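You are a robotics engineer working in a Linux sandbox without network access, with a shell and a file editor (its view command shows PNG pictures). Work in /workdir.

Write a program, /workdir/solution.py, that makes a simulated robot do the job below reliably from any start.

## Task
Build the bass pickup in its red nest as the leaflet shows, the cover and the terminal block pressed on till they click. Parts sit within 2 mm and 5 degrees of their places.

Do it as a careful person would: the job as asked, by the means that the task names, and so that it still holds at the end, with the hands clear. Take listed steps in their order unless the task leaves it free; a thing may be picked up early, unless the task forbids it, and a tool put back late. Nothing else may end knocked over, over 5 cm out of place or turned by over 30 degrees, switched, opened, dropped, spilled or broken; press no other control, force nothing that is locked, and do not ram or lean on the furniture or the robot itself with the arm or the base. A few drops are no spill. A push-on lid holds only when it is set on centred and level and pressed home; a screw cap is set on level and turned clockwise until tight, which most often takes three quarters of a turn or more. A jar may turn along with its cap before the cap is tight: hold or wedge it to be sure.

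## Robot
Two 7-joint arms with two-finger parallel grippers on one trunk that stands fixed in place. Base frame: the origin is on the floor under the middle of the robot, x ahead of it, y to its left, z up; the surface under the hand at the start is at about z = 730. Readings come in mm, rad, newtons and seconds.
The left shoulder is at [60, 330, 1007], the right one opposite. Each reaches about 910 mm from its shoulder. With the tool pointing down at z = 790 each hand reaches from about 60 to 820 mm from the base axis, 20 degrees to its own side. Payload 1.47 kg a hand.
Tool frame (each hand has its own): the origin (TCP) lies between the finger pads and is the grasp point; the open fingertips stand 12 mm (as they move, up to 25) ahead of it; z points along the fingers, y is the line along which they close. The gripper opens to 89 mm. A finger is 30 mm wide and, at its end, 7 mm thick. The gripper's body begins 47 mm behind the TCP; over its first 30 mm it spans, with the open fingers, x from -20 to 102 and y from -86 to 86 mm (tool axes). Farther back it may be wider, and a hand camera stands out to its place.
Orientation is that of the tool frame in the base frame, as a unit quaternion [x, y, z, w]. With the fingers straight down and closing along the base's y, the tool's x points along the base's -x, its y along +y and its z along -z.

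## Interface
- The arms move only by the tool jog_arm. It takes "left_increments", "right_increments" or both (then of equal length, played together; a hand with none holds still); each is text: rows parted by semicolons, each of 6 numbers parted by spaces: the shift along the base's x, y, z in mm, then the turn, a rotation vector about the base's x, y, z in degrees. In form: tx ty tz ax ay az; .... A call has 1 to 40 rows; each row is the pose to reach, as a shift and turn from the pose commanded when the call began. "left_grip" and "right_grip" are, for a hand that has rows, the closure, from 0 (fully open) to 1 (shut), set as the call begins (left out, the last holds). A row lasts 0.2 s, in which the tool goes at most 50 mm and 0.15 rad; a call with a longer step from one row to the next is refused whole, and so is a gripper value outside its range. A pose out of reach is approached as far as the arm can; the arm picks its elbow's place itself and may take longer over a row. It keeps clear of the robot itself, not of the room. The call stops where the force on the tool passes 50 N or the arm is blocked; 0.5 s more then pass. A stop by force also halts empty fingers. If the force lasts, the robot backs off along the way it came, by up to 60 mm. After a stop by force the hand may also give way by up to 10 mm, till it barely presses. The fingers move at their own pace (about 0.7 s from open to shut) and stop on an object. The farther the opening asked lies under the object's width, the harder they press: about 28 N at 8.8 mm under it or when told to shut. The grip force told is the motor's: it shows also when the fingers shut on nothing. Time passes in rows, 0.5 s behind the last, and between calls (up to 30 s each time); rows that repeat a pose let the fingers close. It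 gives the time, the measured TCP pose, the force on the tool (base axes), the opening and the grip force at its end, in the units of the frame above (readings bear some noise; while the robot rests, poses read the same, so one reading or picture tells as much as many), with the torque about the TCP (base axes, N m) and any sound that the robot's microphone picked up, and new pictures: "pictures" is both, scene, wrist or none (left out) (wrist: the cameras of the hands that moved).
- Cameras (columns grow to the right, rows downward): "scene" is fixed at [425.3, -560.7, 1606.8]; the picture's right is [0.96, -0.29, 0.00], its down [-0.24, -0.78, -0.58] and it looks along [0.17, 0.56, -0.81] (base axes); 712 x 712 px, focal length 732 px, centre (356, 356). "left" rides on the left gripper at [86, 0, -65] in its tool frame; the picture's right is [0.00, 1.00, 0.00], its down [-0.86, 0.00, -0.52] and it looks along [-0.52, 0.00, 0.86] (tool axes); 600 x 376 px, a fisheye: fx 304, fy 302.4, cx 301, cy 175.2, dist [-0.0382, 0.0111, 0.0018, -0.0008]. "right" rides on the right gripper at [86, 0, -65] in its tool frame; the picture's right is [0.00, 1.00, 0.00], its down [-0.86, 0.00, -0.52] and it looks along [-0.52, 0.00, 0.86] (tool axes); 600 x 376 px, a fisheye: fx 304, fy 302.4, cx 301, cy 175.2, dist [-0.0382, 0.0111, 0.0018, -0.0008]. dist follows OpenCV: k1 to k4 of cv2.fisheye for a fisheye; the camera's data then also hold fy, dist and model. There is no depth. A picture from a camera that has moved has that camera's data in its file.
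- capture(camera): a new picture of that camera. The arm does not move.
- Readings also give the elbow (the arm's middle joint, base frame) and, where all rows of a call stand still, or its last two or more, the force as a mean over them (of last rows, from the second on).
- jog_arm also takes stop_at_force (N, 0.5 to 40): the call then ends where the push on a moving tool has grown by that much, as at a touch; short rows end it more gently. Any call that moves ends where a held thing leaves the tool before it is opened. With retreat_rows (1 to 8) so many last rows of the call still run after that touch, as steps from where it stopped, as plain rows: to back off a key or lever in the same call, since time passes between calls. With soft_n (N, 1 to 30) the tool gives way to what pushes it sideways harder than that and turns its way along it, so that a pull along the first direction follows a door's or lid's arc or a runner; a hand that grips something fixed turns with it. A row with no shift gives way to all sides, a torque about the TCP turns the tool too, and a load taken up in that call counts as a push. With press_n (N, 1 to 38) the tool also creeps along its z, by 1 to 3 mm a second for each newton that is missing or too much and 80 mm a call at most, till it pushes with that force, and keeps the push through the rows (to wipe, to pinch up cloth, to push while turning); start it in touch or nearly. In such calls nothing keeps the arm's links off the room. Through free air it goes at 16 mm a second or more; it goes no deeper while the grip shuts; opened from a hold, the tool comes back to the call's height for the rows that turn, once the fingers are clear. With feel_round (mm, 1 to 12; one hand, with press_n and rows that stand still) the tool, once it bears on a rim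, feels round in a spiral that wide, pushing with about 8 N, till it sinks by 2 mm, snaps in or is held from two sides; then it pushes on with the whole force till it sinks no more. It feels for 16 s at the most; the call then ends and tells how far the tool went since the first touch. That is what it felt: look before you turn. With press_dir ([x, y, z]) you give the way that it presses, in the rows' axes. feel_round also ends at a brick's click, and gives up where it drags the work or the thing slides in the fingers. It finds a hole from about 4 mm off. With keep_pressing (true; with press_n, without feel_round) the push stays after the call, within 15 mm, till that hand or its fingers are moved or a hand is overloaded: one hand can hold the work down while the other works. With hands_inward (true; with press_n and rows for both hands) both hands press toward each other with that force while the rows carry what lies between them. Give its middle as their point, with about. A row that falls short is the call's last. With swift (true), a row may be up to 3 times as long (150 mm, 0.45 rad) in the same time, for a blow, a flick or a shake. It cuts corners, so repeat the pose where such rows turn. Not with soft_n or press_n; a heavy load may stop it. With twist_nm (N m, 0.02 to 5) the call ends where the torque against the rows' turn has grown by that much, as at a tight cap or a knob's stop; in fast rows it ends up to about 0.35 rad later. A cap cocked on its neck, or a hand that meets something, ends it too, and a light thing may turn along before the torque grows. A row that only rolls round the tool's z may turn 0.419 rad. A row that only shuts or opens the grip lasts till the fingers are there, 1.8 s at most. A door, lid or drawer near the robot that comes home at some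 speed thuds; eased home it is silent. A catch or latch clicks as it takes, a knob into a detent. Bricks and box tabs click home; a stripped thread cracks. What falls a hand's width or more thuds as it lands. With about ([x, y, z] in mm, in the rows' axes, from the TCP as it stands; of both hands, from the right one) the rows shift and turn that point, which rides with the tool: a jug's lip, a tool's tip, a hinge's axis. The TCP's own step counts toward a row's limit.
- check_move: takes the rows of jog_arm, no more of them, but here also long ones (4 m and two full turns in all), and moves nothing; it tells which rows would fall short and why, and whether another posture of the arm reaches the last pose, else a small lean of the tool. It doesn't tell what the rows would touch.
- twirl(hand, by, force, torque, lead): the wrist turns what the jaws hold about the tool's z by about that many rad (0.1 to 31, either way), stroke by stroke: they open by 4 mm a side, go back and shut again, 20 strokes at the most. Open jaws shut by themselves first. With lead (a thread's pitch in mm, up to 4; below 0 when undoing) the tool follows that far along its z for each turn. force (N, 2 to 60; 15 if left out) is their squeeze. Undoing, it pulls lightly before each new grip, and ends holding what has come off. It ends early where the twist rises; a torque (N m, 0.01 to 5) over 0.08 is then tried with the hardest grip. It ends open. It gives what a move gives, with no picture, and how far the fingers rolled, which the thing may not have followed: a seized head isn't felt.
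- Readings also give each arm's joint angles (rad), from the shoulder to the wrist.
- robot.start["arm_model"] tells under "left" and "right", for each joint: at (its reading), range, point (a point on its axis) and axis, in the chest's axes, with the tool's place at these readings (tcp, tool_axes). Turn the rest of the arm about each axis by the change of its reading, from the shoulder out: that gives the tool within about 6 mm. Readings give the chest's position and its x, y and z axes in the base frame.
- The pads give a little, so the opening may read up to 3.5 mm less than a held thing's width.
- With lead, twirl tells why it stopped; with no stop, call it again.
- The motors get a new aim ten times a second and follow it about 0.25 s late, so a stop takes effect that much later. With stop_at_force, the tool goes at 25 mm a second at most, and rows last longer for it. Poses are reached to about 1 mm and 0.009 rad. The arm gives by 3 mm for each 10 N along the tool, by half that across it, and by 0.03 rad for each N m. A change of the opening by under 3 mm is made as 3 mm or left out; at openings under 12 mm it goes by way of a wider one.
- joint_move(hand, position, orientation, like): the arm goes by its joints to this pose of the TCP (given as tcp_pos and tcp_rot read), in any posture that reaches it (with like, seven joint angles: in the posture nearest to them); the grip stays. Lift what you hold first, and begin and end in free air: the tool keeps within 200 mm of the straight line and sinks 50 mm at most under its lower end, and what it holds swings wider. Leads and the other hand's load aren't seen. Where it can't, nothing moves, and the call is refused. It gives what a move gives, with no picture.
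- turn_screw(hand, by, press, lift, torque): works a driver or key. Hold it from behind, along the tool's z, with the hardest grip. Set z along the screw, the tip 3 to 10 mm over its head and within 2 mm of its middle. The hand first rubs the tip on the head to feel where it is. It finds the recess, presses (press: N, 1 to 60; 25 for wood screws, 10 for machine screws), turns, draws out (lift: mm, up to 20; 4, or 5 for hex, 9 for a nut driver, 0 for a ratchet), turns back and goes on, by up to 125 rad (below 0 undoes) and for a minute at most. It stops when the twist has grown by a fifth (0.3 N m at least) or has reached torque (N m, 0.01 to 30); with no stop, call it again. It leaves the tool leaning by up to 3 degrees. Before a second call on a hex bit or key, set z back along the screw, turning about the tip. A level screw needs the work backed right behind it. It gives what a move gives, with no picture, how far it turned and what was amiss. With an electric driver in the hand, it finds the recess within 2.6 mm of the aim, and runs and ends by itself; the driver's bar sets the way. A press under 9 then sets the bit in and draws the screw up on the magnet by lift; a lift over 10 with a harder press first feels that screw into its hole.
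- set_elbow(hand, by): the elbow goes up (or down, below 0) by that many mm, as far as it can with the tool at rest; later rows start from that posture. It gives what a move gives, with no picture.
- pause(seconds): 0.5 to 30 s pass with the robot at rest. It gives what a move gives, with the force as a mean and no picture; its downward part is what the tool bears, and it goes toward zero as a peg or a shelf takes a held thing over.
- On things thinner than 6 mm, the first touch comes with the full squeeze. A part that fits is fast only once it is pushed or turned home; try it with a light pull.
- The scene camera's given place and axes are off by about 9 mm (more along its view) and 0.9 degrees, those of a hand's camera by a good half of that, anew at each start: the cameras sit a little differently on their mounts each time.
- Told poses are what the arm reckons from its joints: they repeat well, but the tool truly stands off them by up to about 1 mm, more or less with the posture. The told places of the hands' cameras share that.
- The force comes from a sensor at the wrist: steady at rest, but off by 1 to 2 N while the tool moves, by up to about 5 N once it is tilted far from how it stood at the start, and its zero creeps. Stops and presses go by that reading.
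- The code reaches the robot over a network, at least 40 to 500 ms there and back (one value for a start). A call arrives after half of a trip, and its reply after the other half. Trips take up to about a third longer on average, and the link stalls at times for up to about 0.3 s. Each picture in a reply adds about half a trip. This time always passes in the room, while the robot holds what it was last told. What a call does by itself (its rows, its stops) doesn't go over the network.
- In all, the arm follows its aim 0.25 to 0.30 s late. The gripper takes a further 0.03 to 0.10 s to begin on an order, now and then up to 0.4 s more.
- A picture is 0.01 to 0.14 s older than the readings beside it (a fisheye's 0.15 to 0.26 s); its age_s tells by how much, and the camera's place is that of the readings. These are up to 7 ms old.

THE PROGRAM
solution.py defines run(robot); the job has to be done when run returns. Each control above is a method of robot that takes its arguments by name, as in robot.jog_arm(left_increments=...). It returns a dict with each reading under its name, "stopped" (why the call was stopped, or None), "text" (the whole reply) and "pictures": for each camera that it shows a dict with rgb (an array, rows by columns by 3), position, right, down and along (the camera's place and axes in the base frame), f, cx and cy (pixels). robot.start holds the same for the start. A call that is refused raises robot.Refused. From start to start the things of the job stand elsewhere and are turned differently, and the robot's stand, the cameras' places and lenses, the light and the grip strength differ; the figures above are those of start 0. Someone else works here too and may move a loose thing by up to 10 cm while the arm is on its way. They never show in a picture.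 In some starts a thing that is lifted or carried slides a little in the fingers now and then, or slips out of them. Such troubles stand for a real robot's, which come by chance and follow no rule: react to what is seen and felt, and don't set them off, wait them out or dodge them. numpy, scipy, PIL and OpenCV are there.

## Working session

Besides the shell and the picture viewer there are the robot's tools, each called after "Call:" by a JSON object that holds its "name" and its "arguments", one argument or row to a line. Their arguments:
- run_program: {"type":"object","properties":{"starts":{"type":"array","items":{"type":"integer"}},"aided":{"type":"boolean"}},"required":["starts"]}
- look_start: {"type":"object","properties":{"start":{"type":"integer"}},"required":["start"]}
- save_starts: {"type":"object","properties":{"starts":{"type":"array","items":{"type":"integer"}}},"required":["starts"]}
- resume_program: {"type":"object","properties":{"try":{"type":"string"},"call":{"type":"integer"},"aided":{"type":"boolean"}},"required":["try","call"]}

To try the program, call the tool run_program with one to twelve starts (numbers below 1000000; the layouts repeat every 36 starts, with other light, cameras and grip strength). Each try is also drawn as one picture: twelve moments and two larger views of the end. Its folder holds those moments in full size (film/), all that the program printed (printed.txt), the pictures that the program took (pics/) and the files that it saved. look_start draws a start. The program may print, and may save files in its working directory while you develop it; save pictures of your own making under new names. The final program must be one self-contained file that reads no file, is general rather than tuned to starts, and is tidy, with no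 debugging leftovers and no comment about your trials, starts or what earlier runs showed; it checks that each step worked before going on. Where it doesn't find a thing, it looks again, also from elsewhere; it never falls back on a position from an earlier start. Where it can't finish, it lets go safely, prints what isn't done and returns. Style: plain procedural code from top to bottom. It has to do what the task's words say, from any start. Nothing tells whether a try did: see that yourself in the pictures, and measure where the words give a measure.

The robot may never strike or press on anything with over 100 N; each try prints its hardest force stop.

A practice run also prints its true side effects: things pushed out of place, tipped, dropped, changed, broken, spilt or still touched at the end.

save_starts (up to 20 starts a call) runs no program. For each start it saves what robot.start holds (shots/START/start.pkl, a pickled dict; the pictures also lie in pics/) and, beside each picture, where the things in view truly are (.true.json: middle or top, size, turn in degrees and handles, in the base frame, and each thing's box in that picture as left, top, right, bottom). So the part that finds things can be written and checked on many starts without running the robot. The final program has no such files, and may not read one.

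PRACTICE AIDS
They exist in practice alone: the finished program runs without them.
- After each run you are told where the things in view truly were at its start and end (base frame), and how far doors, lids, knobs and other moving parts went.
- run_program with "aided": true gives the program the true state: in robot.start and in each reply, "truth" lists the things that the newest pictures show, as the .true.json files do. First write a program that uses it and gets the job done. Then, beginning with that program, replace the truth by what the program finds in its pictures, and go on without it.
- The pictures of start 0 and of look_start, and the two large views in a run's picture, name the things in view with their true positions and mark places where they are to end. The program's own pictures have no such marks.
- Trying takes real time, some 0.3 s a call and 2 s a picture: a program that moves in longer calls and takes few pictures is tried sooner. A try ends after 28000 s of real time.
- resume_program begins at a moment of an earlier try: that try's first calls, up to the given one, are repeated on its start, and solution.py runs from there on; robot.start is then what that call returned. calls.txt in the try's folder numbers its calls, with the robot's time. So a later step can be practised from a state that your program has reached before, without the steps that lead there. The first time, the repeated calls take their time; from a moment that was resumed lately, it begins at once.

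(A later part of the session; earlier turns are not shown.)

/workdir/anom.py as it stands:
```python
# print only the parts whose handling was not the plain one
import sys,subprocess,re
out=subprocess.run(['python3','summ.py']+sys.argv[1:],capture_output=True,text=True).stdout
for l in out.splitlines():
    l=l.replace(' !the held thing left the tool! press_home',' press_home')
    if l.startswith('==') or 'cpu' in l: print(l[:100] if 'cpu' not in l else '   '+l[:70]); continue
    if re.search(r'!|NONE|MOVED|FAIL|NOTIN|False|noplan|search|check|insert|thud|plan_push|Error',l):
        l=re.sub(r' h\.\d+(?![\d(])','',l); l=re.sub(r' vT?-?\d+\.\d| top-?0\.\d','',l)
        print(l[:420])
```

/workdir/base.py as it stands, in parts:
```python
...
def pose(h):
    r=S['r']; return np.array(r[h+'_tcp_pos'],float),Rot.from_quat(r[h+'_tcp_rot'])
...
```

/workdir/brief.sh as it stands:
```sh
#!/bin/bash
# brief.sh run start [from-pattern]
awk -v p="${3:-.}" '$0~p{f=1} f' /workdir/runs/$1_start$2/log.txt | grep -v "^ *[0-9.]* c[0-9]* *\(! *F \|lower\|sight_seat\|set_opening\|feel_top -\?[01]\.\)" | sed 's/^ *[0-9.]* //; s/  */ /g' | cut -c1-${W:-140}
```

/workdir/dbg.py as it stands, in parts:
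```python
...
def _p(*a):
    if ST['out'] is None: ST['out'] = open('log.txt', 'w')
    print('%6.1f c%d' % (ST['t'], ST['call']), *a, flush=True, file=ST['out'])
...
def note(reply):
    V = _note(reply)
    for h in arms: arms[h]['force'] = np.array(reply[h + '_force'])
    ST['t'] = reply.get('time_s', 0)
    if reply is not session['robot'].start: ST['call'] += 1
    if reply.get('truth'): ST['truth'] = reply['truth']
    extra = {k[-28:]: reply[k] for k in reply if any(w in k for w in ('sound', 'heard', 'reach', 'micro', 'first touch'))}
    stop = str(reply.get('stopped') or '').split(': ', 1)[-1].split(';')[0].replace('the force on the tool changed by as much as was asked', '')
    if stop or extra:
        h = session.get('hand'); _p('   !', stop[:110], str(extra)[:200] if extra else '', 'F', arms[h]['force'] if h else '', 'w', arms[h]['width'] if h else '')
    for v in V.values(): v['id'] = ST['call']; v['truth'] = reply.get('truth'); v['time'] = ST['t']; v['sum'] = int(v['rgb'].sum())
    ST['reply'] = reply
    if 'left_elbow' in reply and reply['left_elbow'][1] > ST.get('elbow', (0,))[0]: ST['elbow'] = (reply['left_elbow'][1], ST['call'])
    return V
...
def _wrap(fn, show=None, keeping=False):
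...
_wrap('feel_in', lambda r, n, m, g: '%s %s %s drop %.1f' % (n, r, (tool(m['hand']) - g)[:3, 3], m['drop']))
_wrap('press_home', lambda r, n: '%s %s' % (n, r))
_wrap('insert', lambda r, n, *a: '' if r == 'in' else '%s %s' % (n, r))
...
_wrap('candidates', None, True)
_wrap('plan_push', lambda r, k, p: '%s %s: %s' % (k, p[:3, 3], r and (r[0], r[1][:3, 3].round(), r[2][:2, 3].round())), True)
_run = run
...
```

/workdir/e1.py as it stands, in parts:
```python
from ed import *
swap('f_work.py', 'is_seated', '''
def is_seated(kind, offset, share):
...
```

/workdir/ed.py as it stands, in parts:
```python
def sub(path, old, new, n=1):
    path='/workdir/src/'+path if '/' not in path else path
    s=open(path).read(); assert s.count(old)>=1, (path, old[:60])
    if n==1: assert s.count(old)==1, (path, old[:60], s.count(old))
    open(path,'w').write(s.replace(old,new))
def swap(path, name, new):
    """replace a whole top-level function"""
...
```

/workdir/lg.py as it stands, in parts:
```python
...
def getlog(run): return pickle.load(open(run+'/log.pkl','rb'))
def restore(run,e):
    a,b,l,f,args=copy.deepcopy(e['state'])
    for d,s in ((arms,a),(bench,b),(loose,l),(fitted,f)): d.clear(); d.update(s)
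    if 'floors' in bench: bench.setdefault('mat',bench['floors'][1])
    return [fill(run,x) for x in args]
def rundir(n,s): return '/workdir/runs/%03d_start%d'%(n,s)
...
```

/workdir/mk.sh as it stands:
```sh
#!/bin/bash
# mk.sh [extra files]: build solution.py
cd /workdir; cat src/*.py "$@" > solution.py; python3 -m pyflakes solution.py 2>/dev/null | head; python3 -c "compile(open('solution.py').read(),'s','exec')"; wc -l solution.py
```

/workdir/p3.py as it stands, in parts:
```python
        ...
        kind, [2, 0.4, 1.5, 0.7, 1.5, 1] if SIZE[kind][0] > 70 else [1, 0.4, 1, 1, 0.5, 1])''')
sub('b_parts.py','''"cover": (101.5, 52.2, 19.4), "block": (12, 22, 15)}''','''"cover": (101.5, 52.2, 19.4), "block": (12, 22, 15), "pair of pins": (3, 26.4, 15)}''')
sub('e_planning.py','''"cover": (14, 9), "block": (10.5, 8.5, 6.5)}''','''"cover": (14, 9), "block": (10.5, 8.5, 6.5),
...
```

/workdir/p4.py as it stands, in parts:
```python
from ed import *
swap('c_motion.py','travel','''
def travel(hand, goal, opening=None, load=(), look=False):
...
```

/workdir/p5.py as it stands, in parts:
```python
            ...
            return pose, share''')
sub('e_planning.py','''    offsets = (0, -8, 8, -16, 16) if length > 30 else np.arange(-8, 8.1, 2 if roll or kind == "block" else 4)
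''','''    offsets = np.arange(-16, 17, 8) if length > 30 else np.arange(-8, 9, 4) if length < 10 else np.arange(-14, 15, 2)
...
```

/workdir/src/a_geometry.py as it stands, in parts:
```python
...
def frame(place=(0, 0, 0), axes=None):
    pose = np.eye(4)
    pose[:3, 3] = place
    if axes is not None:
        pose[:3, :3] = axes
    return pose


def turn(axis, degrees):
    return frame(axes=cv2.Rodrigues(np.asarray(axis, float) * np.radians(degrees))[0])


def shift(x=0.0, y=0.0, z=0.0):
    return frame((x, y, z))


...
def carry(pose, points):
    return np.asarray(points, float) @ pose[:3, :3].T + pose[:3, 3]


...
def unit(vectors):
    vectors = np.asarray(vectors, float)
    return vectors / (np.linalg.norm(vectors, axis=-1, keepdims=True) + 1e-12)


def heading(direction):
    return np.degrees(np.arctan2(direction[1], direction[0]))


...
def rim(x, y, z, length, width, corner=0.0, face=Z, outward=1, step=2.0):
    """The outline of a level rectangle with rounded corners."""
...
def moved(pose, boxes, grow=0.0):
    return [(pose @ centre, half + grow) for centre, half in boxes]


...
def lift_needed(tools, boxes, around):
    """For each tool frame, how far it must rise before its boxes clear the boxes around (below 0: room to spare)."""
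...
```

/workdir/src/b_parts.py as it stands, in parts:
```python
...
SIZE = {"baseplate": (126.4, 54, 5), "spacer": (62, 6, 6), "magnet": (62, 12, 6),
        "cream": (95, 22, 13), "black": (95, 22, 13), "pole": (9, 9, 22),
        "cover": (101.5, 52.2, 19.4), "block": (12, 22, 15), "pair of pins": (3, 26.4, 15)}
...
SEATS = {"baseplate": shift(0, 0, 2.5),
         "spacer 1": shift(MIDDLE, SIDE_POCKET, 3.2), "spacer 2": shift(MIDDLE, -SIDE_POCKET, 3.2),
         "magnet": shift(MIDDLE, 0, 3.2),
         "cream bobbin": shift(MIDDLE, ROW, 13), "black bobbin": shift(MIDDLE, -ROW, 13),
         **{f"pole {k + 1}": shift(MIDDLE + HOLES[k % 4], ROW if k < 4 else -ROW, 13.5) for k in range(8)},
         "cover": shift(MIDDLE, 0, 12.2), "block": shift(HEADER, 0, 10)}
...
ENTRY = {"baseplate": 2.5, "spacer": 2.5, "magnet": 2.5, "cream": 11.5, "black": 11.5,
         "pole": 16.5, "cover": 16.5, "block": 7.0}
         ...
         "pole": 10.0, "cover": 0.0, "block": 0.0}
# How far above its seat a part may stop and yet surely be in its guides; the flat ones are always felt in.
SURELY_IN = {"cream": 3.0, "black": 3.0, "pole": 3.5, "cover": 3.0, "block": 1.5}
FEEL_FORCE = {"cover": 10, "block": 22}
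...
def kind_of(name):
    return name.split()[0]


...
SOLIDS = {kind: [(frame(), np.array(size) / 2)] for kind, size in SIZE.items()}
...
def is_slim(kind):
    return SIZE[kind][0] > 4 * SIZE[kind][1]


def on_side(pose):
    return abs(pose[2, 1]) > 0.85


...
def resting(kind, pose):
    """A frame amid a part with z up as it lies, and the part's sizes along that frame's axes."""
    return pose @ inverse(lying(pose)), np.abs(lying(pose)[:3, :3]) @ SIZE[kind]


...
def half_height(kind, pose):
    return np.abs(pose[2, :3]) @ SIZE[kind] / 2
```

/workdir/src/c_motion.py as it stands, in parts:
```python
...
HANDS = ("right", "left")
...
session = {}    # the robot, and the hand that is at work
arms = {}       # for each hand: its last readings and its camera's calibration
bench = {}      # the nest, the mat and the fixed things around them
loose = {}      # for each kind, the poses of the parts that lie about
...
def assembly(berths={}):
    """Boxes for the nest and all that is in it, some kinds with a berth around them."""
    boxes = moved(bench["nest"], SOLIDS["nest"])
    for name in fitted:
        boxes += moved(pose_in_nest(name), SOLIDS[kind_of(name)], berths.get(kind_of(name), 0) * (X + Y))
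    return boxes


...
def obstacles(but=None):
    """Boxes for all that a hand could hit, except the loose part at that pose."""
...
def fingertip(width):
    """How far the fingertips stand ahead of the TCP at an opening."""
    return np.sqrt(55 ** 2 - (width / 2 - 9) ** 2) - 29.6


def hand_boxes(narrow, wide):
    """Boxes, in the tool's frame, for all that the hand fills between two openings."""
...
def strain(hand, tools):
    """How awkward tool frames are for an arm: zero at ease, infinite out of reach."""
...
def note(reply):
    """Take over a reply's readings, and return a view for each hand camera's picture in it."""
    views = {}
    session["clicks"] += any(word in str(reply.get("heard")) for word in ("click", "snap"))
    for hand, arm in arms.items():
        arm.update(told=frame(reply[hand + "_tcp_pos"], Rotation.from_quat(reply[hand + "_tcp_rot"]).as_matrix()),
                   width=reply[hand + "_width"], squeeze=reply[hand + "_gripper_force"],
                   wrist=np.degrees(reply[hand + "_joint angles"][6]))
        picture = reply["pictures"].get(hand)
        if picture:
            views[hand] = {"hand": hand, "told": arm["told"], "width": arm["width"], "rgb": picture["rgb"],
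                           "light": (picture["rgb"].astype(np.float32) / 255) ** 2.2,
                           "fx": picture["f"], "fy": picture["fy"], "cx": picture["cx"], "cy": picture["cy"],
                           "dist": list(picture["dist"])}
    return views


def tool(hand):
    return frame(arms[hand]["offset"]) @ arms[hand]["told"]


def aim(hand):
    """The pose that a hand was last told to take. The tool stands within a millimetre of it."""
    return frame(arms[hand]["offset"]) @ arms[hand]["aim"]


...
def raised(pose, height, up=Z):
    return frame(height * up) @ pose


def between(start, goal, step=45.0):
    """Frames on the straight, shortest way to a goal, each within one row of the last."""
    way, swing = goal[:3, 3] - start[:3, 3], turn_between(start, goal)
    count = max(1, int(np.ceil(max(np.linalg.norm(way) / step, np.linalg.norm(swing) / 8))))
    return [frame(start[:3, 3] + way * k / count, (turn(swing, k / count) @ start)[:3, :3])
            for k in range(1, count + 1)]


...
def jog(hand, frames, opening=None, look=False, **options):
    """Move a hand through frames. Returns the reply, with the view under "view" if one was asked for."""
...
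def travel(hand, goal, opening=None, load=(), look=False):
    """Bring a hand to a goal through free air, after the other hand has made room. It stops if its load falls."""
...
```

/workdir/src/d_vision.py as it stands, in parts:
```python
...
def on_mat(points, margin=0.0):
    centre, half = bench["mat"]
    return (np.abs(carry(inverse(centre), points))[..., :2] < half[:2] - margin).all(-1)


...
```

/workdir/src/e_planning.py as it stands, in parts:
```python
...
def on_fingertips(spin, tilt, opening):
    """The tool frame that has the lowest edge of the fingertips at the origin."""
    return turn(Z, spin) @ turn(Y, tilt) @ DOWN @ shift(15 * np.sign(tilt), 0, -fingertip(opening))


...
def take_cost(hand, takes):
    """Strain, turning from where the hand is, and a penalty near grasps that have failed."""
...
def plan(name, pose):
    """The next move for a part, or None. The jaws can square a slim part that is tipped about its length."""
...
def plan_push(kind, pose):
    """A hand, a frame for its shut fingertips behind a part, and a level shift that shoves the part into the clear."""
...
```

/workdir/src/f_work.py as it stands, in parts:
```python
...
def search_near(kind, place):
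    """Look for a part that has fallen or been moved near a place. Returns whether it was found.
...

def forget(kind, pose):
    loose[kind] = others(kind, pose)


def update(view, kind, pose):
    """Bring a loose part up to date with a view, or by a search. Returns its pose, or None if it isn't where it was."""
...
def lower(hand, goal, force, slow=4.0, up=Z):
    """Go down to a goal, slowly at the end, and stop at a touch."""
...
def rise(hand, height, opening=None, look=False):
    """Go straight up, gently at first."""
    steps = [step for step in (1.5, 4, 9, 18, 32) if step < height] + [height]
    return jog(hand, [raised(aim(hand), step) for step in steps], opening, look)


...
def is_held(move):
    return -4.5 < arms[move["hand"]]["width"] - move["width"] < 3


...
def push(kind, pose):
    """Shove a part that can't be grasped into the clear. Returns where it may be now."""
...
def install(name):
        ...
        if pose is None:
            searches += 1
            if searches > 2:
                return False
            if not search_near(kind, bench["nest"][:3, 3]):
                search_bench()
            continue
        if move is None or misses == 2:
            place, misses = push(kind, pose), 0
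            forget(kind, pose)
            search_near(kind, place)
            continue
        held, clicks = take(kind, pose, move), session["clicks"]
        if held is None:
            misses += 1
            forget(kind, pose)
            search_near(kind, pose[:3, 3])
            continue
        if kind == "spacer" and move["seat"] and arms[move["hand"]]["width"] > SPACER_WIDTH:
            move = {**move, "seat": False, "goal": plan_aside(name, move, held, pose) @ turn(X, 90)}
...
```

```bash
cd /workdir; python3 anom.py runs/030_* | grep -v "cpu" | cut -c1-260;  W=150 ./brief.sh 030 306 "install.*baseplate" | head -60
```

```text
== runs/030_start306
121 baseplate :  MAP xMOVED search_near baseplate True [455.32 -34.2 x w54.0 T(l t7 c1.5) feel[-0.5,-0.4,0.7]? in(-0.5,-1.1,0.9/0.0) fit(-0.0,-0.2,-0.2;0.3,-0.5).53
213 spacer 1 :  x w5.5 T(l t7 c3.7) !the held thing left the tool! insert spacer 1 lost fit(0.5,3.8,-3.4;-0.6,0.3).00 fit(0.5,3.8,-3.5;-0.6,0.0).00 search_near spacer True [770.03  39.41 7 check spacer 1 NOT SEATED noplan x w5.5 T(l t7 c3.7) feel[0.6,-1.0,-2.1
435 spacer 2 False :  noplan x noplan search_near spacer True [759.82  43.55 7 noplan x noplan search_near spacer True [759.95  42.69 7 noplan x noplan search_near spacer True [759.83  42.62 7 noplan x noplan search_near spacer True [759.77  42.55 7 noplan x n
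== runs/030_start307
684 block :  x x w0.0 T(l t-22 c10.7 stage FAIL) search_near block True [ 555.01  -28.84  x x w22.0 T(r t-22 c10.7 stage) set_down block True x w22.0 T(r t0 c0.5) h.68(4.0,-2.9,-0.0) h.68(4.0,-2.9,-0.0) feel[-1.1,-0.8,-1.2] HEARD-snap in(-1.1,-0.6,0.2/0.0)
== runs/030_start308
528 cover :  xNONE search_near cover True [504.    -5.24 74 w51.3 T(r t-0 c0.5) feel[-0.3,-1.4,-16.1] HEARD-snap in(0.0,-1.0,-0.4/0.0)
== runs/030_start309
== runs/030_start310
142 baseplate :  MAP x w53.9 T(l t-2 c0.3) feel[-6.2,-7.5,3.0]? feel[0.5,7.1,-0.2]? NOTIN(-5.4,-0.9,2.9/0.0) feel[-0.5,-0.1,0.0]? in(-0.5,0.1,-0.3/0.0) fit(0.1,-0.1,0.1;0.1,-0.6).51
355 spacer 1 :  x w5.6 T(l t-0 c1.8) feel[-1.7,-0.6,-0.2]? in(-1.7,-0.7,0.1/1.0) fit(0.8,-0.3,1.8;45.1,0.5).40 fit(0.5,-0.0,1.4;45.3,0.1).42 check spacer 1 NOT SEATED x x w61.9 T(r t-0 c2.8 stage) set_down spacer True x w5.6 T(r t-0 c1.2) feel[-0.3,-0.7,0.2] i
== runs/030_start311
282 cream :  x w21.8 T(l t7 c8.8 stage) !the held thing left the tool! set_down cream False search_near cream True [783.18 309.19 74 x w21.8 T(l t7 c2.2) in(0.4,0.2,0.3/0.0) fit(0.3,0.1,0.3;-0.0,-0.7).94
433 black :  x w21.8 T(l t-0 c1.5) h.32(0.6,-1.1,-2.3) h.43(-0.2,-2.0,-2.0) set_down black True insert black bobbin back x w21.8 T(l t-0 c1.5) !the held thing left the tool! insert black bobbin lost search_near black True [582.61  32.91 75 x w13.3 T(l t-0 c0.5
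== runs/030_start312
534 cover :  xNONE search_near cover True [ 543.92 -239.21  w51.3 T(r t-0 c0.6) in(0.3,0.2,1.3/0.0) HEARD-snap press_home cover True
== runs/030_start313
== runs/030_start314
== runs/030_start315
242 spacer 1 :  x w5.6 T(l t-0 c1.8) feel[-1.3,-0.9,0.0]? in(-1.3,-0.8,0.7/1.0) fit(0.0,-1.5,-0.9;45.5,0.5).59 fit(0.4,-1.5,-0.9;45.5,0.1).56 check spacer 1 NOT SEATED x w62.1 T(r t-0 c2.4 stage) set_down spacer True x w5.6 T(r t-0 c1.2) feel[-0.8,-1.5,0.3] in
== runs/030_start316
292 black :  x w22.0 T(l t-0 c2.4) set_down black True insert black bobbin back x w22.0 T(l t-0 c1.5) in(0.1,-0.4,7.5/4.9) fit(0.7,-0.1,0.0;0.0,-0.3).50
703 pole 8 :  xMOVED search_near pole True [ 462.84 -184.07   x w9.2 T(l t-0 c4.1 stage) set_down pole True xMOVED search_near pole False xNONE search_near pole True [529.89  -0.19 744 x w9.2 T(r t-26 c16.3 stage) set_down pole True x w9.2 T(r t-0 c2.1) h.52(-
== runs/030_start317
349 spacer 1 :  x w5.8 T(l t-0 c1.8) feel[-1.6,0.1,-1.5]? in(-1.1,0.3,-0.5/1.0) fit(-0.4,-1.4,-2.1;45.1,0.6).49 fit(0.1,-1.4,-1.7;45.2,-0.2).47 check spacer 1 NOT SEATED xNONE search_near spacer True [672.8  -18.36 7 w61.9 T(r t-0 c2.2 stage) !the held thing l
667 pole 4 :  x w9.4 T(r t-0 c2.1) !the held thing left the tool! insert pole 4 lost search_near pole True [ 655.99 -198.27   x w9.4 T(r t-0 c2.1) in(-0.2,-0.5,3.7/3.7) fit(0.0,-0.0,-1.3;0.0,0.0).49
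909 block :  x x w22.0 T(r t-22 c10.9 stage) set_down block True x w22.0 T(r t0 c0.5) !the held thing left the tool! insert block lost search_near block True [545.   -72.64 74 x w22.0 T(r t0 c0.5) in(0.6,0.1,0.4/0.0) HEARD-snap press_home block True
c32 install baseplate True ==========
c33 examine spacer #33 [667.66 315.61 751.11] d[0.1 0.92 0. ] lean 0
c41 take spacer left tilt 7 cost 3.7 drop 1.0 open 16 seat True w 5.5 
c42 ! the held thing left the tool F [-0.3 -0.2 0.7] w 0.0
c42 insert spacer 1 lost
c45 sight_fitted spacer 1 #45 [ 0.54 3.79 -3.39 -0.56 0.26 0.11] 0.00
c46 sight_fitted spacer 1 #46 [ 0.5 3.82 -3.46 -0.59 0.04 0.01] 0.00
c51 judge spacer [770.03 39.41 743.11 0. 0. 71.25] 1.17
c51 search_near spacer True [770.03 39.41 743.11 0. 0. 71.25]
c51 check spacer 1 NOT SEATED
c51 plan spacer 1 NONE at [770.03 39.41 743.11 0. 0. 71.25]
c52 examine spacer #52 [706.96 315.59 751.11] d[-0.21 1. 0. ] lean 0
c60 take spacer left tilt 7 cost 3.7 drop 1.0 open 16 seat True w 5.5 
c61 sight_held spacer #61 [-0.77 -0.18 -0.04 0.09 -0.03 0.25] 0.36
c61 sight_held spacer #61 [-0.77 -0.18 -0.04 0.09 -0.03 0.25] 0.36
c62 sight_held spacer #62 [-0.81 -0.14 -0.03 0.1 0.01 0.24] 0.35
c65 ! it sank and bears again, or is held from two sides {'l went since the first touch': [0.6, -1.0, -2.1]} F [-0.5 1.2 2.6] w 5.5
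c65 feel_in spacer 1 True [ 0.37 -1.04 -0.45] drop 1.0
c69 sight_fitted spacer 1 #69 [ 0.41 -0.1 -0.21 -0.3 0.2 0.42] 0.61
c69 install spacer 1 True ==========
c69 plan spacer 2 NONE at [770.03 39.41 743.11 0. 0. 71.25]
c70 examine spacer #70 [770.35 40.22 743.11] d[0.32 0.8 0. ] lean 0
c70 plan spacer 2 NONE at [770.35 40.22 743.11 0. 0. 71.22]
c70 plan_push spacer [770.35 40.22 743.11]: ('left', array([793., 37., 772.]), array([-28., 10.]))
c78 judge spacer [759.82 43.55 743.11 0. 0. 74.15] 1.38
c78 search_near spacer True [759.82 43.55 743.11 0. 0. 74.15]
c78 plan spacer 2 NONE at [759.82 43.55 743.11 0. 0. 74.15]
c79 examine spacer #79 [760.12 43.48 743.11] d[ 0.3 -0.07 0. ] lean 0
c79 plan spacer 2 NONE at [760.12 43.48 743.11 0. 0. 73.93]
c79 plan_push spacer [760.12 43.48 743.11]: None
c82 judge spacer [759.95 42.69 743.11 0. 0. 74.08] 1.32
c82 search_near spacer True [759.95 42.69 743.11 0. 0. 74.08]
c82 plan spacer 2 NONE at [759.95 42.69 743.11 0. 0. 74.08]
c83 examine spacer #83 [759.83 42.64 743.11] d[-0.12 -0.05 0. ] lean 0
c83 plan spacer 2 NONE at [759.83 42.64 743.11 0. 0. 73.82]
c83 plan_push spacer [759.83 42.64 743.11]: None
c86 judge spacer [759.83 42.62 743.11 0. 0. 74.09] 1.27
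c86 search_near spacer True [759.83 42.62 743.11 0. 0. 74.09]
c86 plan spacer 2 NONE at [759.83 42.62 743.11 0. 0. 74.09]
c87 examine spacer #87 [760.19 43.82 743.11] d[0.36 1.2 0. ] lean 0
c87 plan spacer 2 NONE at [760.19 43.82 743.11 0. 0. 73.98]
c87 plan_push spacer [760.19 43.82 743.11]: None
c90 judge spacer [759.77 42.55 743.11 0. 0. 73.97] 1.18
c90 search_near spacer True [759.77 42.55 743.11 0. 0. 73.97]
c90 plan spacer 2 NONE at [759.77 42.55 743.11 0. 0. 73.97]
c91 examine spacer #91 [760.34 43.58 743.11] d[0.57 1.03 0. ] lean 0
c91 plan spacer 2 NONE at [760.34 43.58 743.11 0. 0. 74.06]
c91 plan_push spacer [760.34 43.58 743.11]: None
c94 judge spacer [759.63 42.76 743.11 0. 0. 73.89] 1.10
c94 search_near spacer True [759.63 42.76 743.11 0. 0. 73.89]
c94 plan spacer 2 NONE at [759.63 42.76 743.11 0. 0. 73.89]
c95 examine spacer #95 [760.36 43.77 743.11] d[0.73 1. 0. ] lean 0
c95 plan spacer 2 NONE at [760.36 43.77 743.11 0. 0. 73.9 ]
c95 plan_push spacer [760.36 43.77 743.11]: None
c98 judge spacer [759.73 42.35 743.11 0. 0. 74.14] 1.03
c98 search_near spacer True [759.73 42.35 743.11 0. 0. 74.14]
c98 plan spacer 2 NONE at [759.73 42.35 743.11 0. 0. 74.14]
c99 examine spacer #99 [759.94 42.88 743.11] d[0.21 0.52 0. ] lean 0
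c99 plan spacer 2 NONE at [759.94 42.88 743.11 0. 0. 73.82]
c99 plan_push spacer [759.94 42.88 743.11]: None
```

```bash
cd /workdir && cat > t93.py <<'E'
import glob,re,numpy as np
f=lambda s:[float(x) for x in re.findall(r'-?\d+\.?\d*',s)]
rows=[]
for d in sorted(glob.glob('runs/0[23][0-9]_*')):
    if int(d[5:8])<27: continue
    L=open(d+'/log.txt').read().splitlines()
    for i,l in enumerate(L):
        if 'feel_in spacer' in l and 'True' in l:
            fe=[x for x in L[i-3:i] if 'first touch' in x]; lo=[x for x in L[i-5:i] if ' lower ' in x]
            fit=[x for x in L[i:i+6] if 'sight_fitted' in x]
            if not fe or not fit or not lo: continue
            b=re.findall(r'\[([^\]]*)\]',fe[-1]); e=f(re.findall(r'\[([^\]]*)\]',l)[0]); r=f(re.findall(r'\[([^\]]*)\]',fit[0])[0])
            lb=re.findall(r'\[([^\]]*)\]',lo[-1])
            rows.append((abs(r[3])>20,d[5:].replace('start',''),l.split()[4],f(lb[0])[2]-0.5,f(b[0]),f(b[1]),e,'sank' in fe[-1],len(fe),r[1]))
for r in sorted(rows,key=lambda r:(-r[0],-abs(r[5][0])))[:34]: print(*r)
print(len(rows))
E
python3 t93.py; sed -n '/take baseplate/,/install baseplate/p' runs/030_start310/log.txt | cut -c8-170
```

```text
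True 030_317 1 1.1 [-1.6, 0.1, -1.5] [12.1, 2.5, 2.6] [-1.12, 0.3, -0.54] False 1 -1.35
True 030_315 1 0.5900000000000001 [-1.3, -0.9, 0.0] [7.0, 1.9, 2.3] [-1.28, -0.76, 0.65] False 1 -1.53
True 030_310 1 0.99 [-1.7, -0.6, -0.2] [6.1, -0.9, 1.6] [-1.73, -0.7, 0.05] False 1 -0.32
False 028_260 1 1.71 [-1.9, -0.2, -1.3] [7.0, -2.3, 1.9] [-1.69, -0.75, -0.03] False 1 -0.17
False 028_256 1 -0.06 [0.1, 0.0, 0.0] [-4.9, -1.6, 6.0] [0.05, 0.04, -0.3] False 1 0.35
False 029_292 1 1.52 [-1.7, -0.8, -1.2] [4.5, 2.9, 3.5] [-1.4, -0.65, 0.08] False 1 0.26
False 028_258 2 0.030000000000000027 [-0.8, -0.9, -0.4] [-2.3, 2.1, 7.1] [-0.91, -1.17, -0.91] False 1 0.17
False 028_252 1 1.3 [0.1, 0.2, -0.2] [2.2, 0.1, 5.6] [-0.86, -0.51, 0.96] False 2 0.05
False 027_220 2 1.07 [-0.3, -1.6, -0.8] [1.8, 2.9, 3.8] [0.01, -1.68, 0.23] False 1 0.61
False 030_317 2 0.55 [-1.2, 2.2, -1.7] [1.4, -0.7, 0.9] [-0.78, 1.33, -1.19] True 1 -0.33
False 029_288 2 0.010000000000000009 [-0.4, 0.3, 0.1] [1.3, -0.4, 0.4] [-0.07, -0.23, -0.04] True 1 -0.48
False 029_296 2 0.31000000000000005 [-0.4, -0.5, 0.1] [1.3, -0.9, 0.2] [-0.45, -0.33, 0.27] True 1 -0.22
False 030_316 1 1.56 [-0.8, -1.2, 0.1] [1.3, 0.2, 0.0] [-0.49, -1.14, -0.18] True 1 -0.2
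False 028_263 2 1.28 [-0.1, -1.2, -0.1] [-1.2, 1.0, 1.0] [0.4, -1.67, 1.14] True 1 -0.14
False 029_292 2 -0.24 [1.3, -0.3, 0.1] [-1.2, 0.4, 0.3] [1.55, -0.19, -0.2] True 1 -0.09
False 029_301 1 0.94 [0.6, 1.2, -1.7] [-1.2, -0.7, 1.1] [0.43, 1.75, -0.5] True 1 0.18
False 027_219 1 2.34 [0.6, 0.8, -1.7] [-1.1, -0.4, 1.2] [0.53, 0.57, 0.3] True 1 0.05
False 028_259 1 0.99 [-1.2, 0.4, -0.8] [1.1, 0.6, 0.5] [-1.39, 0.02, -0.15] True 1 -0.03
False 027_220 1 2.11 [0.5, 0.4, -1.4] [-1.0, -0.4, 1.7] [0.54, 0.26, 0.37] True 1 0.92
False 030_314 2 0.14 [-1.2, 1.0, 0.1] [1.0, -1.2, 0.4] [-1.04, 0.6, 0.2] True 1 -0.32
False 029_295 1 1.14 [-1.5, 0.5, -0.9] [0.9, -0.2, 0.2] [-1.49, 0.53, 0.2] True 1 0.43
False 029_304 2 -0.29000000000000004 [-0.9, 1.4, 0.1] [0.9, 0.5, 0.8] [-0.31, 1.89, -0.46] True 1 -0.26
False 030_311 1 1.35 [-1.1, 0.7, 0.1] [0.9, -0.5, 0.7] [-1.06, -0.03, 0.5] True 1 -0.57
False 030_311 2 1.7599999999999998 [0.6, -0.2, -2.0] [-0.9, -0.2, 1.0] [1.23, -0.28, 0.02] True 1 0.46
False 030_312 1 1.37 [-1.7, 1.4, -0.8] [0.9, -0.7, 0.5] [-1.87, 0.97, 0.33] True 1 0.04
False 030_313 2 0.5900000000000001 [-1.1, 1.4, 0.1] [0.9, -1.1, 1.4] [-0.54, 1.48, -0.15] True 1 -0.06
False 028_261 1 1.9300000000000002 [-1.2, -1.7, -0.9] [0.8, 0.9, 1.0] [-1.22, -1.42, 0.59] True 1 0.15
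False 028_263 1 2.35 [-0.4, -0.2, 0.0] [0.8, -0.6, 0.8] [-0.62, -0.23, 0.31] True 1 -0.02
False 029_295 2 2.01 [1.0, 0.8, -1.4] [-0.8, 0.5, 1.4] [1.44, 0.51, 0.27] True 1 0.21
False 030_312 2 0.69 [0.8, -0.8, 0.0] [-0.8, 0.2, 1.2] [0.85, -0.84, 0.65] True 1 0.18
False 027_231 2 1.9 [0.6, 2.0, -1.9] [-0.7, 0.0, 1.5] [1.31, 1.68, -0.24] True 1 0.45
False 028_257 1 -0.28 [0.9, -0.4, 0.0] [-0.7, 0.2, 1.8] [1.32, -0.66, -1.02] True 1 0.21
False 029_290 1 0.38 [-1.4, 1.5, 0.3] [0.7, -1.0, 1.2] [-1.68, 1.22, 0.74] True 1 0.05
False 029_305 2 1.5499999999999998 [-1.2, -0.1, -0.6] [0.7, 0.1, 1.1] [-0.98, -0.64, 0.71] True 1 -0.64
85
c20 take baseplate left tilt -2 cost 0.3 drop 0.0 open 64 seat True w 53.9 
c21 sight_held baseplate #21 [-0.29 -0.05 -0.01 -0.06  0.31  0.04] 0.50
c21 sight_held baseplate #21 [-0.29 -0.05 -0.01 -0.06  0.31  0.04] 0.50
c21 sight_seat    d[-0.63 -0.    0.46 -0.1   0.18 -0.25] err [ 0.23  0.24 11.71  0.12  0.04  0.09]
c22 sight_held baseplate #22 [-0.27 -0.09 -0.06  0.05  0.23  0.06] 0.49
c22 sight_seat    d[-0.71 -0.11  0.88 -0.03  0.08 -0.26] err [0.06 0.13 5.14 0.17 0.06 0.12]
c24 lower touch left [ 0.47 -0.48  1.44] F [-0.5  0.   1. ]
c25    !  {'l went since the first touch': [-6.2, -7.5, 3.0]} F [ 0.5 -1.1  3.8] w 53.9
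c26    !  {'l went since the first touch': [0.5, 7.1, -0.2]} F [-0.7  0.1  3.7] w 53.9
c26 feel_in baseplate False [-5.43 -0.88  2.94] drop 0.0
c27 sight_held baseplate #27 [-0.3  -0.08 -0.09  0.02  0.05  0.08] 0.52
c27 sight_seat    d[-0.5  -0.09  0.17  0.04 -0.02  0.13] err [ 0.57 -4.78  7.42 -0.18 -0.42  0.88]
c28 sight_held baseplate #28 [-0.32 -0.05 -0.04 -0.03  0.15  0.09] 0.50
c28 sight_seat    d[-0.49 -0.17  0.78  0.04  0.27 -0.32] err [-0.37  0.33  3.56  0.01 -0.06  0.69]
c29 sight_held baseplate #29 [-0.28 -0.07 -0.05  0.03  0.07  0.08] 0.52
c29 sight_seat    d[-0.68  0.06  0.78  0.02  0.22 -0.27] err [-0.41  0.45  4.35  0.02 -0.15  0.14]
c31 lower touch left [-0.06  0.25  1.45] F [0.  0.2 0.4]
c32    !  {'l went since the first touch': [-0.5, -0.1, 0.0]} F [ 2.7 -2.5  2.6] w 53.9
c32 feel_in baseplate True [-0.46  0.15 -0.35] drop 0.0
c35 sight_seat    d[-0.62 -0.02  0.17  0.02  0.2  -0.19]
c35 sight_fitted baseplate #35 [ 0.13 -0.1   0.15  0.14 -0.64  0.37] 0.51
c35 install baseplate True ==========
```

```bash
cd /workdir && cat > t94.py <<'E'
import glob,re,numpy as np
f=lambda s:[float(x) for x in re.findall(r'-?\d+\.?\d*',s)]
for kind in ('baseplate','magnet','spacer'):
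  rows=[]
  for d in sorted(glob.glob('runs/0[123][0-9]_*')):
    if int(d[5:8])<16 or int(d[5:8]) in (20,21,22,23,24,25) or not glob.glob(d+'/log.txt'): continue
    L=open(d+'/log.txt').read().splitlines()
    for i,l in enumerate(L):
        if 'feel_in '+kind in l:
            j=i-1
            while j>i-6 and ' lower ' not in L[j]: j-=1
            fe=[x for x in L[j:i] if 'first touch' in x]
            if not fe or ' lower ' not in L[j]: continue
            e=f(re.findall(r'\[([^\]]*)\]',l)[0]); drop=float(l.split()[-1])
            z0=f(re.findall(r'\[([^\]]*)\]',L[j])[0])[2]+drop-1.5
            b=re.findall(r'\[([^\]]*)\]',fe[0])
            rows.append((round(z0,1),sum(f(re.findall(r'\[([^\]]*)\]',x)[0])[2] for x in fe),'touch' in L[j],'True' in l,np.hypot(*f(b[1])[:2])))
  rows.sort()
  print(kind,len(rows),' '.join('%.1f%s/%.1f%s'%(a,'' if t else 'f',b,'' if ok else '!') for a,b,t,ok,F in rows))
E
python3 t94.py
```

```text
baseplate 60 -0.9/0.7 -0.8f/0.0 -0.8f/0.5 -0.7/-0.1 -0.7/0.1 -0.7f/0.2 -0.7f/0.5 -0.6/1.2 -0.5f/-0.5 -0.5f/0.0 -0.5/0.0 -0.5/0.3 -0.5f/0.4 -0.5/1.1 -0.4f/-0.2 -0.4f/-0.1 -0.4/0.1 -0.4f/0.4 -0.4f/0.5 -0.3f/-0.3 -0.3f/-0.1 -0.3/0.0 -0.3/0.1 -0.3/0.1 -0.3/0.1 -0.3/0.2 -0.2f/0.1 -0.2/0.9 -0.1/-0.4 -0.1/-0.2 -0.1/-0.1 -0.1/0.0 -0.1/0.0 -0.1/0.0 -0.1/0.1 -0.1f/0.3 -0.1/0.3 -0.1/0.5 -0.1/2.8! -0.0/-0.4 -0.0/0.1 -0.0/0.6 0.1/-0.5 0.1/0.0 0.1/0.2 0.1f/0.6 0.1/0.6 0.2/0.2 0.2/0.5 0.3/-0.4 0.3/0.7 0.4/-0.1 0.4/0.9 0.5/0.0 0.6/-0.4 0.8/-0.1 1.2/0.5 1.7/1.0 2.1/-0.4 2.1/0.2
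magnet 53 -1.6f/-0.1 -0.9/0.0 -0.9f/0.1 -0.9f/0.2 -0.5f/-0.4 -0.5/0.0 -0.5/0.1 -0.4/0.0 -0.4/0.1 -0.4f/0.2 -0.3f/-2.0 -0.3f/-0.1 -0.3f/0.0 -0.3f/0.0 -0.3f/0.1 -0.3/0.1 -0.2f/0.0 -0.2f/0.1 -0.2/0.2 -0.1f/-0.2 -0.1f/0.0 -0.1f/0.0 -0.1f/0.0 -0.1/0.1 0.0/0.0 0.1/-0.1 0.1/0.1 0.1/0.2 0.2/-0.2 0.2f/0.0 0.3/0.1 0.3/0.1 0.4/-1.8 0.4/0.1 0.5/-1.8 0.6/-0.1 0.6/0.0 0.7/0.1 0.8/-2.1 0.9/-2.4 1.0/-0.1 1.1/0.0 1.4/-1.7 1.4/-1.1 1.5/-1.6 1.9/-2.5 2.0/-2.3 2.0/-1.2 2.1/-1.9 2.6/-2.4 2.7/-2.2 3.2/-2.5 3.4/-2.3
spacer 132 -1.3f/0.1 -1.2f/-0.6 -0.9f/-0.5 -0.9f/0.1 -0.7f/-0.2 -0.6f/0.1 -0.5/-0.3 -0.4f/-0.1 -0.4f/0.1 -0.4/0.1 -0.3f/0.0 -0.3f/0.0 -0.3/0.1 -0.2/0.2 -0.1/-0.5 -0.1/-0.1 -0.1/0.0 -0.1/0.2 -0.1/0.3 0.0f/-0.4 0.0f/-0.4 0.0/-0.1 0.0f/0.0 0.0f/0.0 0.0f/0.1 0.0/0.3 0.0/0.3 0.1f/0.0 0.1f/0.1 0.1f/0.1 0.2f/-1.7 0.2f/0.1 0.2f/0.1 0.2f/0.2 0.3f/-0.1 0.3/-0.1 0.3f/0.0 0.3f/0.1 0.3/0.1 0.3/0.2 0.3/0.2 0.4/-1.4 0.4f/-0.5 0.4f/0.0 0.4/0.0 0.4f/0.2 0.4/0.3 0.5/-1.7 0.5f/-0.1 0.5f/0.1 0.6f/-1.2 0.6/-0.2 0.6/0.0 0.6f/0.1 0.6/0.1 0.6/0.1 0.6/0.1 0.7/-1.9 0.7/-1.2 0.7f/0.0 0.7f/0.0 0.7/0.2 0.8/-2.2 0.8/-0.2 0.8f/0.1 0.8/0.1 0.8/2.9! 0.9/-1.7 0.9/-0.1 0.9/0.2 1.0/-1.1 1.0/-1.0 1.0/-1.0 1.0f/-0.8 1.0/-0.8 1.0/-0.5 1.0/-0.2 1.0/0.0 1.1/-1.5 1.1/-0.9 1.1/-0.8 1.1f/0.0 1.1/0.1 1.2/0.1 1.3/-1.9 1.3f/-1.4 1.3f/-0.1 1.3/-0.1 1.3/0.1 1.4/-2.3 1.4/-0.8 1.4/-0.1 1.4/0.1 1.4/0.3 1.4/0.3 1.5/-1.2 1.5/-0.6 1.5/-0.4 1.5/-0.4 1.6/-1.5 1.6/-1.0 1.6/0.1 1.7/-2.4 1.7/-1.3 1.7/0.0 1.7/0.3 1.8/-2.0 1.9/-1.9 1.9/-0.9 2.0/-1.4 2.0/0.3 2.1/-1.6 2.1/-1.5 2.1/-1.4 2.3/-1.7 2.3/-0.4! 2.4/0.0 2.4/1.4! 2.5/-1.7 2.6/-2.7 2.8/-0.1! 3.0/-2.1 3.4/-2.4 3.6/-1.4! 3.7/0.1! 4.1/-1.9! 4.9/-4.9! 4.9/-3.2! 5.0/-2.9! 5.3/-2.9! 5.6/0.9! 6.3/-1.0!
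```

```bash
cd /workdir && python3 - <<'E'
from ed import *
sub('b_parts.py','''# How far above its seat a part may stop and yet surely be in its guides; the flat ones are always felt in.
SURELY_IN = {"cream": 3.0, "black": 3.0, "pole": 3.5, "cover": 3.0, "block": 1.5}''',
'''# How far above its seat a part may stop and yet surely be in its guides; the bars are always felt in.
SURELY_IN = {"baseplate": 0.8, "spacer": -np.inf, "magnet": -np.inf, "cream": 3.0, "black": 3.0,
             "pole": 3.5, "cover": 3.0, "block": 1.5}''')
sub('c_motion.py','''                   width=reply[hand + "_width"], squeeze=reply[hand + "_gripper_force"],
                   wrist=np.degrees(reply[hand + "_joint angles"][6]))''','''                   width=reply[hand + "_width"], squeeze=reply[hand + "_gripper_force"],
                   force=np.array(reply[hand + "_force"]), wrist=np.degrees(reply[hand + "_joint angles"][6]))''')
swap('f_work.py','feel_in','''def ease_off(hand, idle):
    """Give way sideways till the held part no longer bears on its guides, which would tip it as the jaws open."""
    for _ in range(3):
        sideways = (arms[hand]["force"] - idle) * (X + Y)
        if np.linalg.norm(sideways) > 2.2:
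            jog(hand, [frame(0.14 * sideways) @ aim(hand)] * 3)


def feel_in(name, move, goal):
    """Lower a part that is lined up, and feel for its seat if it meets a rim. Returns whether it went in."""
    kind, hand = kind_of(name), move["hand"]
    clicks, idle = session["clicks"], arms[hand]["force"]
    surely = move["drop"] + SURELY_IN[kind]

    def is_in(height):
        error = (tool(hand) - goal)[:3, 3]
        return (error[2] < height and np.hypot(*error[:2]) < 4.5 and is_held(move)) or session["clicks"] > clicks

    lower(hand, raised(goal, move["drop"] - 1.5), 3, ENTRY[kind] + 6)
    for width, height in ((3, surely), (5, max(surely, 1.3))):
        if not is_held(move) or is_in(height):
            break
        jog(hand, [aim(hand)] * 2, press_n=FEEL_FORCE.get(kind, 4), feel_round=width, press_dir=[0, 0, -1])
        ease_off(hand, idle)
    return is_in(max(surely, 1.3))
''')
sub('dbg.py',"""    for h in arms: arms[h]['force'] = np.array(reply[h + '_force'])
""","")
sub('dbg.py',"""_wrap('press_home',""","""_wrap('ease_off', lambda r, h, i: '%s' % (arms[h]['force'] - i))
_wrap('press_home',""") if False else None
E
grep -n "arms\[h\]\['force'\] = " dbg.py; cat ed.py | head -20
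```

```text
14:    for h in arms: arms[h]['force'] = np.array(reply[h + '_force'])
def sub(path, old, new, n=1):
    path='/workdir/src/'+path if '/' not in path else path
    s=open(path).read(); assert s.count(old)>=1, (path, old[:60])
    if n==1: assert s.count(old)==1, (path, old[:60], s.count(old))
    open(path,'w').write(s.replace(old,new))
def swap(path, name, new):
    """replace a whole top-level function"""
    import re
    path='/workdir/src/'+path if '/' not in path else path
    s=open(path).read(); m=re.search(r'^def %s\(.*?(?=^\S|\Z)'%name, s, re.S|re.M)
    m=re.search(r'^def %s\((?:.*\n)(?:(?:[ \t].*|)\n)*'%name, s+'\n', re.M); assert m, name
    tail=s[m.end():]
    open(path,'w').write((s[:m.start()]+(new.strip('\n')+'\n\n\n' if new.strip() else '')+tail).rstrip('\n')+'\n')Traceback (most recent call last):
  File "<stdin>", line 36, in <module>
  File "/workdir/ed.py", line 3, in sub
    s=open(path).read(); assert s.count(old)>=1, (path, old[:60])
      ~~~~^^^^^^
FileNotFoundError: [Errno 2] No such file or directory: '/workdir/src/dbg.py'
```

```bash
cd /workdir && python3 - <<'E'
from ed import *
sub('/workdir/dbg.py',"""    for h in arms: arms[h]['force'] = np.array(reply[h + '_force'])
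""","")
sub('/workdir/dbg.py',"""_wrap('press_home',""","""_ease = ease_off
def ease_off(h, i):
    f = arms[h]['force'] - i; _ease(h, i)
    if np.hypot(*f[:2]) > 2.2: _p('ease', f, arms[h]['force'] - i)
_wrap('press_home',""")
E
./mk.sh dbg.py; cat > t95.py <<'E'
exec(open('/workdir/lg2.py').read())
import time
d=rundir(30,306); LOGS=getlog(d)
bare=[e for e in LOGS if e['fn']=='map_parts'][0]['bare'].astype(np.float32)
e=[e for e in LOGS if e['fn']=='plan_push'][0]
def setup(kind):
    restore(d,e); bench['bare']=bare; session.update(failed=[],hand='left',askew=[],clicks=0)
    for k in loose: loose[k]=[]
    for h in arms: arms[h].setdefault('force',np.zeros(3))
if __name__=='__main__':
  name=sys.argv[1]; kind=kind_of(name); setup(kind); n=bench['nest'][:3,3]; t=time.time()
  print(n, bench['leaflet'][0][0][:3,3])
  for yaw in (90,70,45,0):
    s='yaw %d: '%yaw
    for y in (0,70,110,150):
        s+='| '
        for x in (52,58,66,76,90,105):
            P=shift(n[0]+x,n[1]+y,740+SIZE[kind][2]/2)@turn(Z,yaw)
            if lift_needed(P[None],SOLIDS[kind][:1],assembly()+bench['leaflet'])[0]>0: s+=' . '; continue
            loose[kind]=[P]; m=plan(name,P); s+='%2d '%min(m['cost'],99) if m else ' N '
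    print(s)
  print(time.time()-t)
E
python3 t95.py "spacer 2"
```

```text
2068 solution.pyTraceback (most recent call last):
  File "/workdir/t95.py", line 11, in <module>
    name=sys.argv[1]; kind=kind_of(name); setup(kind); n=bench['nest'][:3,3]; t=time.time()
         ^^^
NameError: name 'sys' is not defined. Did you forget to import 'sys'?
```

```bash
cd /workdir && sed -i 's/^import time/import time,sys/' t95.py && python3 t95.py "spacer 2"
```

```text
[702.75  23.59 762.11] [994.96  23.   857.33]
yaw 90: | 10  8  8  9 11 13 |  7  6 14  7  8  9 |  3  6  9  6  7  8 |  2  3  5  6  7  8 
yaw 70: |  .  . 15 12 10 11 |  .  .  N  7  8  9 |  .  . 15  6  7  8 |  2  4  6  6  6  7 
yaw 45: |  .  .  .  9 11 12 |  .  .  .  9  8 10 |  .  .  .  6  8 12 |  2  2  3  4  6  8 
yaw 0: |  .  .  .  .  7  9 |  .  .  .  3  5  6 |  4  3  2  3  4  5 |  2  2  2  2  3  4 
5.879296779632568
```

```bash
cd /workdir && python3 - <<'E'
from ed import *
swap('e_planning.py','plan_push','''def plan_push(name, pose):
    """A hand, and the frames between which its shut fingertips shove a part to where it can be grasped; or None."""
    kind, rest, shut = kind_of(name), obstacles(), hand_boxes(0, 0)
    fixed, body = bench["leaflet"] + bench["racks"] + assembly(), moved(frame(), SOLIDS[kind][:1], -1.5)
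    rested, sizes = resting(kind, pose)
    ways = np.array(list(product((4, 12), (0, 4, -4), range(0, 360, 90), (0, 15, 30))))
    ends = list(product((15, -15), (8, -8), [fingertip(0)]))
    fingers = np.array([shift(-carry(finger, ends)[:, 0].max(), aside) @ finger
                        for _, aside, spin, tilt in ways for finger in [on_fingertips(spin, tilt, 0)]])
    backs = np.array([shift(-back) for back in ways[:, 0]])
    best = (np.inf, None)
    for length, quarter in product((10, 20, 40, 65, 95, 125), range(4)):
        facing = frame(pose[:3, 3]) @ turn(Z, heading(rested[:3, 1]) - 90 + 90 * quarter)
        behind = facing @ shift(-sizes[quarter % 2] / 2)
        starts, touching = behind @ backs @ fingers, behind @ fingers
        steps = np.array([frame(facing[:3, 0] * length * part) for part in np.linspace(0, 1, 7)[1:]])
        path = steps @ pose
        bumps = [lift_needed(path, body, boxes).max() for boxes in (rest[2:], fixed)]
        falls = on_mat(pose[:3, 3]) and not on_mat(path[-1][:3, 3], 25)
        cost = np.maximum([*bumps, falls], 0) @ (0.5, 3, 20) + length / 20 + length * facing[0, 0] / 60
        if cost >= best[0]:
            continue
        blocked = np.max([lift_needed(starts, shut, rest + moved(pose, SOLIDS[kind], 1.0)),
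                          *[lift_needed(step @ touching, shut, rest) for step in steps]], 0) > 0
        costs = np.array([take_cost(hand, starts) + strain(hand, steps[-1] @ touching) for hand in HANDS])
        costs = np.where(blocked, np.inf, costs + cost + np.abs(ways) @ (0.1, 0.2, 0, 0.1))
        if costs.min() < best[0]:
            h, k = np.unravel_index(costs.argmin(), costs.shape)
            onward = [plan(name, frame(facing[:3, 0] * miss) @ path[-1]) for miss in (-3, 3)]
            cost = costs.min() + sum(min(move["cost"], 30) / 5 if move else 15 for move in onward)
            if cost < best[0]:
                best = (cost, (HANDS[h], starts[k], steps[-1] @ touching[k]))
    return best[1]
''')
swap('f_work.py','push','''def push(name, pose):
    """Shove a part that can't be grasped into the clear. Returns where it may be now."""
    planned = plan_push(name, pose)
    if planned is None:
        return pose[:3, 3]
    hand, start, end = planned
    session["failed"].append(start)
    travel(hand, raised(start, 25), 0)
    if lower(hand, start, 2, 12)["stopped"]:
        rise(hand, 1.5)
    way = (end - start)[:3, 3]
    jog(hand, between(aim(hand), frame(way) @ aim(hand), 4), stop_at_force=6)
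    place = (pose + tool(hand) - start)[:3, 3]
    jog(hand, between(aim(hand), frame(-4 * unit(way)) @ aim(hand), 3))
    rise(hand, 32)
    return place
''')
sub('f_work.py','''            place, misses = push(kind, pose), 0
            forget(kind, pose)
            search_near(kind, place)
''','''            forget(kind, pose)
            search_near(kind, push(name, pose))
            misses = 0
''')
sub('/workdir/dbg.py',"(r[0], r[1][:3, 3].round(), r[2][:2, 3].round())","(r[0], r[1][:3, 3].round(), (r[2] - r[1])[:2, 3].round())")
E
./mk.sh dbg.py; cat > t96.py <<'E'
exec(open('/workdir/lg2.py').read())
import time,sys
rng=np.random.default_rng(int(sys.argv[2]) if len(sys.argv)>2 else 0)
name=sys.argv[1]; kind=kind_of(name)
def load(d):
    LOGS=getlog(d); bare=[e for e in LOGS if e['fn']=='map_parts'][0]['bare'].astype(np.float32)
    es=[e for e in LOGS if e['fn']=='take' and e['state'][4][0]==kind and e['state'][4][2]['seat']]
    if not es: return False
    a=restore(d,es[0]); bench['bare']=bare; session.update(failed=[],hand='left',askew=[],clicks=0); forget(kind,a[1]); return True
tot=no=fix1=fix2=0; bad=[]; t=time.time(); tp=[]
for d in sorted(glob.glob('/workdir/runs/029_*')+glob.glob('/workdir/runs/030_*')):
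    if not load(d): continue
    nm=[n for n in SEATS if n not in fitted][0]; n=bench['nest'][:3,3]; k=0
    while k<int(sys.argv[3]):
        roll=turn(Y,90) if kind in('pole','block') and rng.random()<0.85 else turn(X,90) if is_slim(kind) and kind!='spacer' and rng.random()<0.15 else frame()
        P=shift(n[0]+rng.uniform(-110,110),n[1]+rng.uniform(-130,150),n[2]-22+half_height(kind,roll))@turn(Z,rng.normal(90,35))@roll
        if lift_needed(P[None],SOLIDS[kind][:1],moved(frame(),obstacles()[2:],-1.5))[0]>0: continue
        k+=1; tot+=1
        if plan(nm,P): continue
        no+=1; P0=P; session['failed']=[]
        for step in (1,2,3):
            t0=time.time(); r=plan_push(nm,P); tp.append(time.time()-t0)
            if r is None: break
            way=(r[2]-r[1])[:3,3]; P=frame(way-unit(way)*min((4,12),key=lambda b:min(abs(np.linalg.norm(way)-b-L) for L in (10,20,40,65,95,125))))@P
            if plan(nm,P): break
        if r and plan(nm,P): fix1+=step==1; fix2+=step>1
        else: bad.append('%s:(%d,%d,%d%s)%s'%(d[-3:],*(P0[:2,3]-n[:2]),heading(P0[:3,1])-90,'S' if on_side(P0) else '','none' if r is None and step==1 else ''))
        session['failed']=[]
print(name,'total',tot,'no plan',no,'one push',fix1,'more',fix2,'bad',bad,'t %.0f'%(time.time()-t),'push t max %.1f'%max(tp+[0]))
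E
(python3 t96.py spacer 0 15 & python3 t96.py pole 0 15; wait; python3 t96.py magnet 0 10 & python3 t96.py block 0 10; wait)
```

```text
2075 solution.py
spacer total 360 no plan 14 one push 4 more 2 bad ['296:(79,28,-233)none', '302:(52,110,84)', '306:(13,-123,59)none', '306:(23,-125,-241)', '307:(-38,125,-253)', '307:(44,98,-207)', '308:(67,-36,-246)', '316:(62,-67,-246)'] t 125 push t max 10.0
pole total 330 no plan 37 one push 23 more 2 bad ['296:(54,50,67)', '300:(57,41,56)', '301:(-55,95,30)', '302:(-61,31,-243)', '302:(-55,73,-230)', '304:(58,-38,58)', '305:(53,18,-252)', '305:(83,11,88)', '312:(55,13,74)', '313:(21,119,-262)', '314:(58,3,83)', '317:(8,-95,-201)'] t 367 push t max 13.4
magnet total 220 no plan 4 one push 3 more 0 bad ['302:(-59,52,-260)'] t 70 push t max 11.9
block total 220 no plan 1 one push 0 more 0 bad ['295:(67,6,46)'] t 136 push t max 7.2
```

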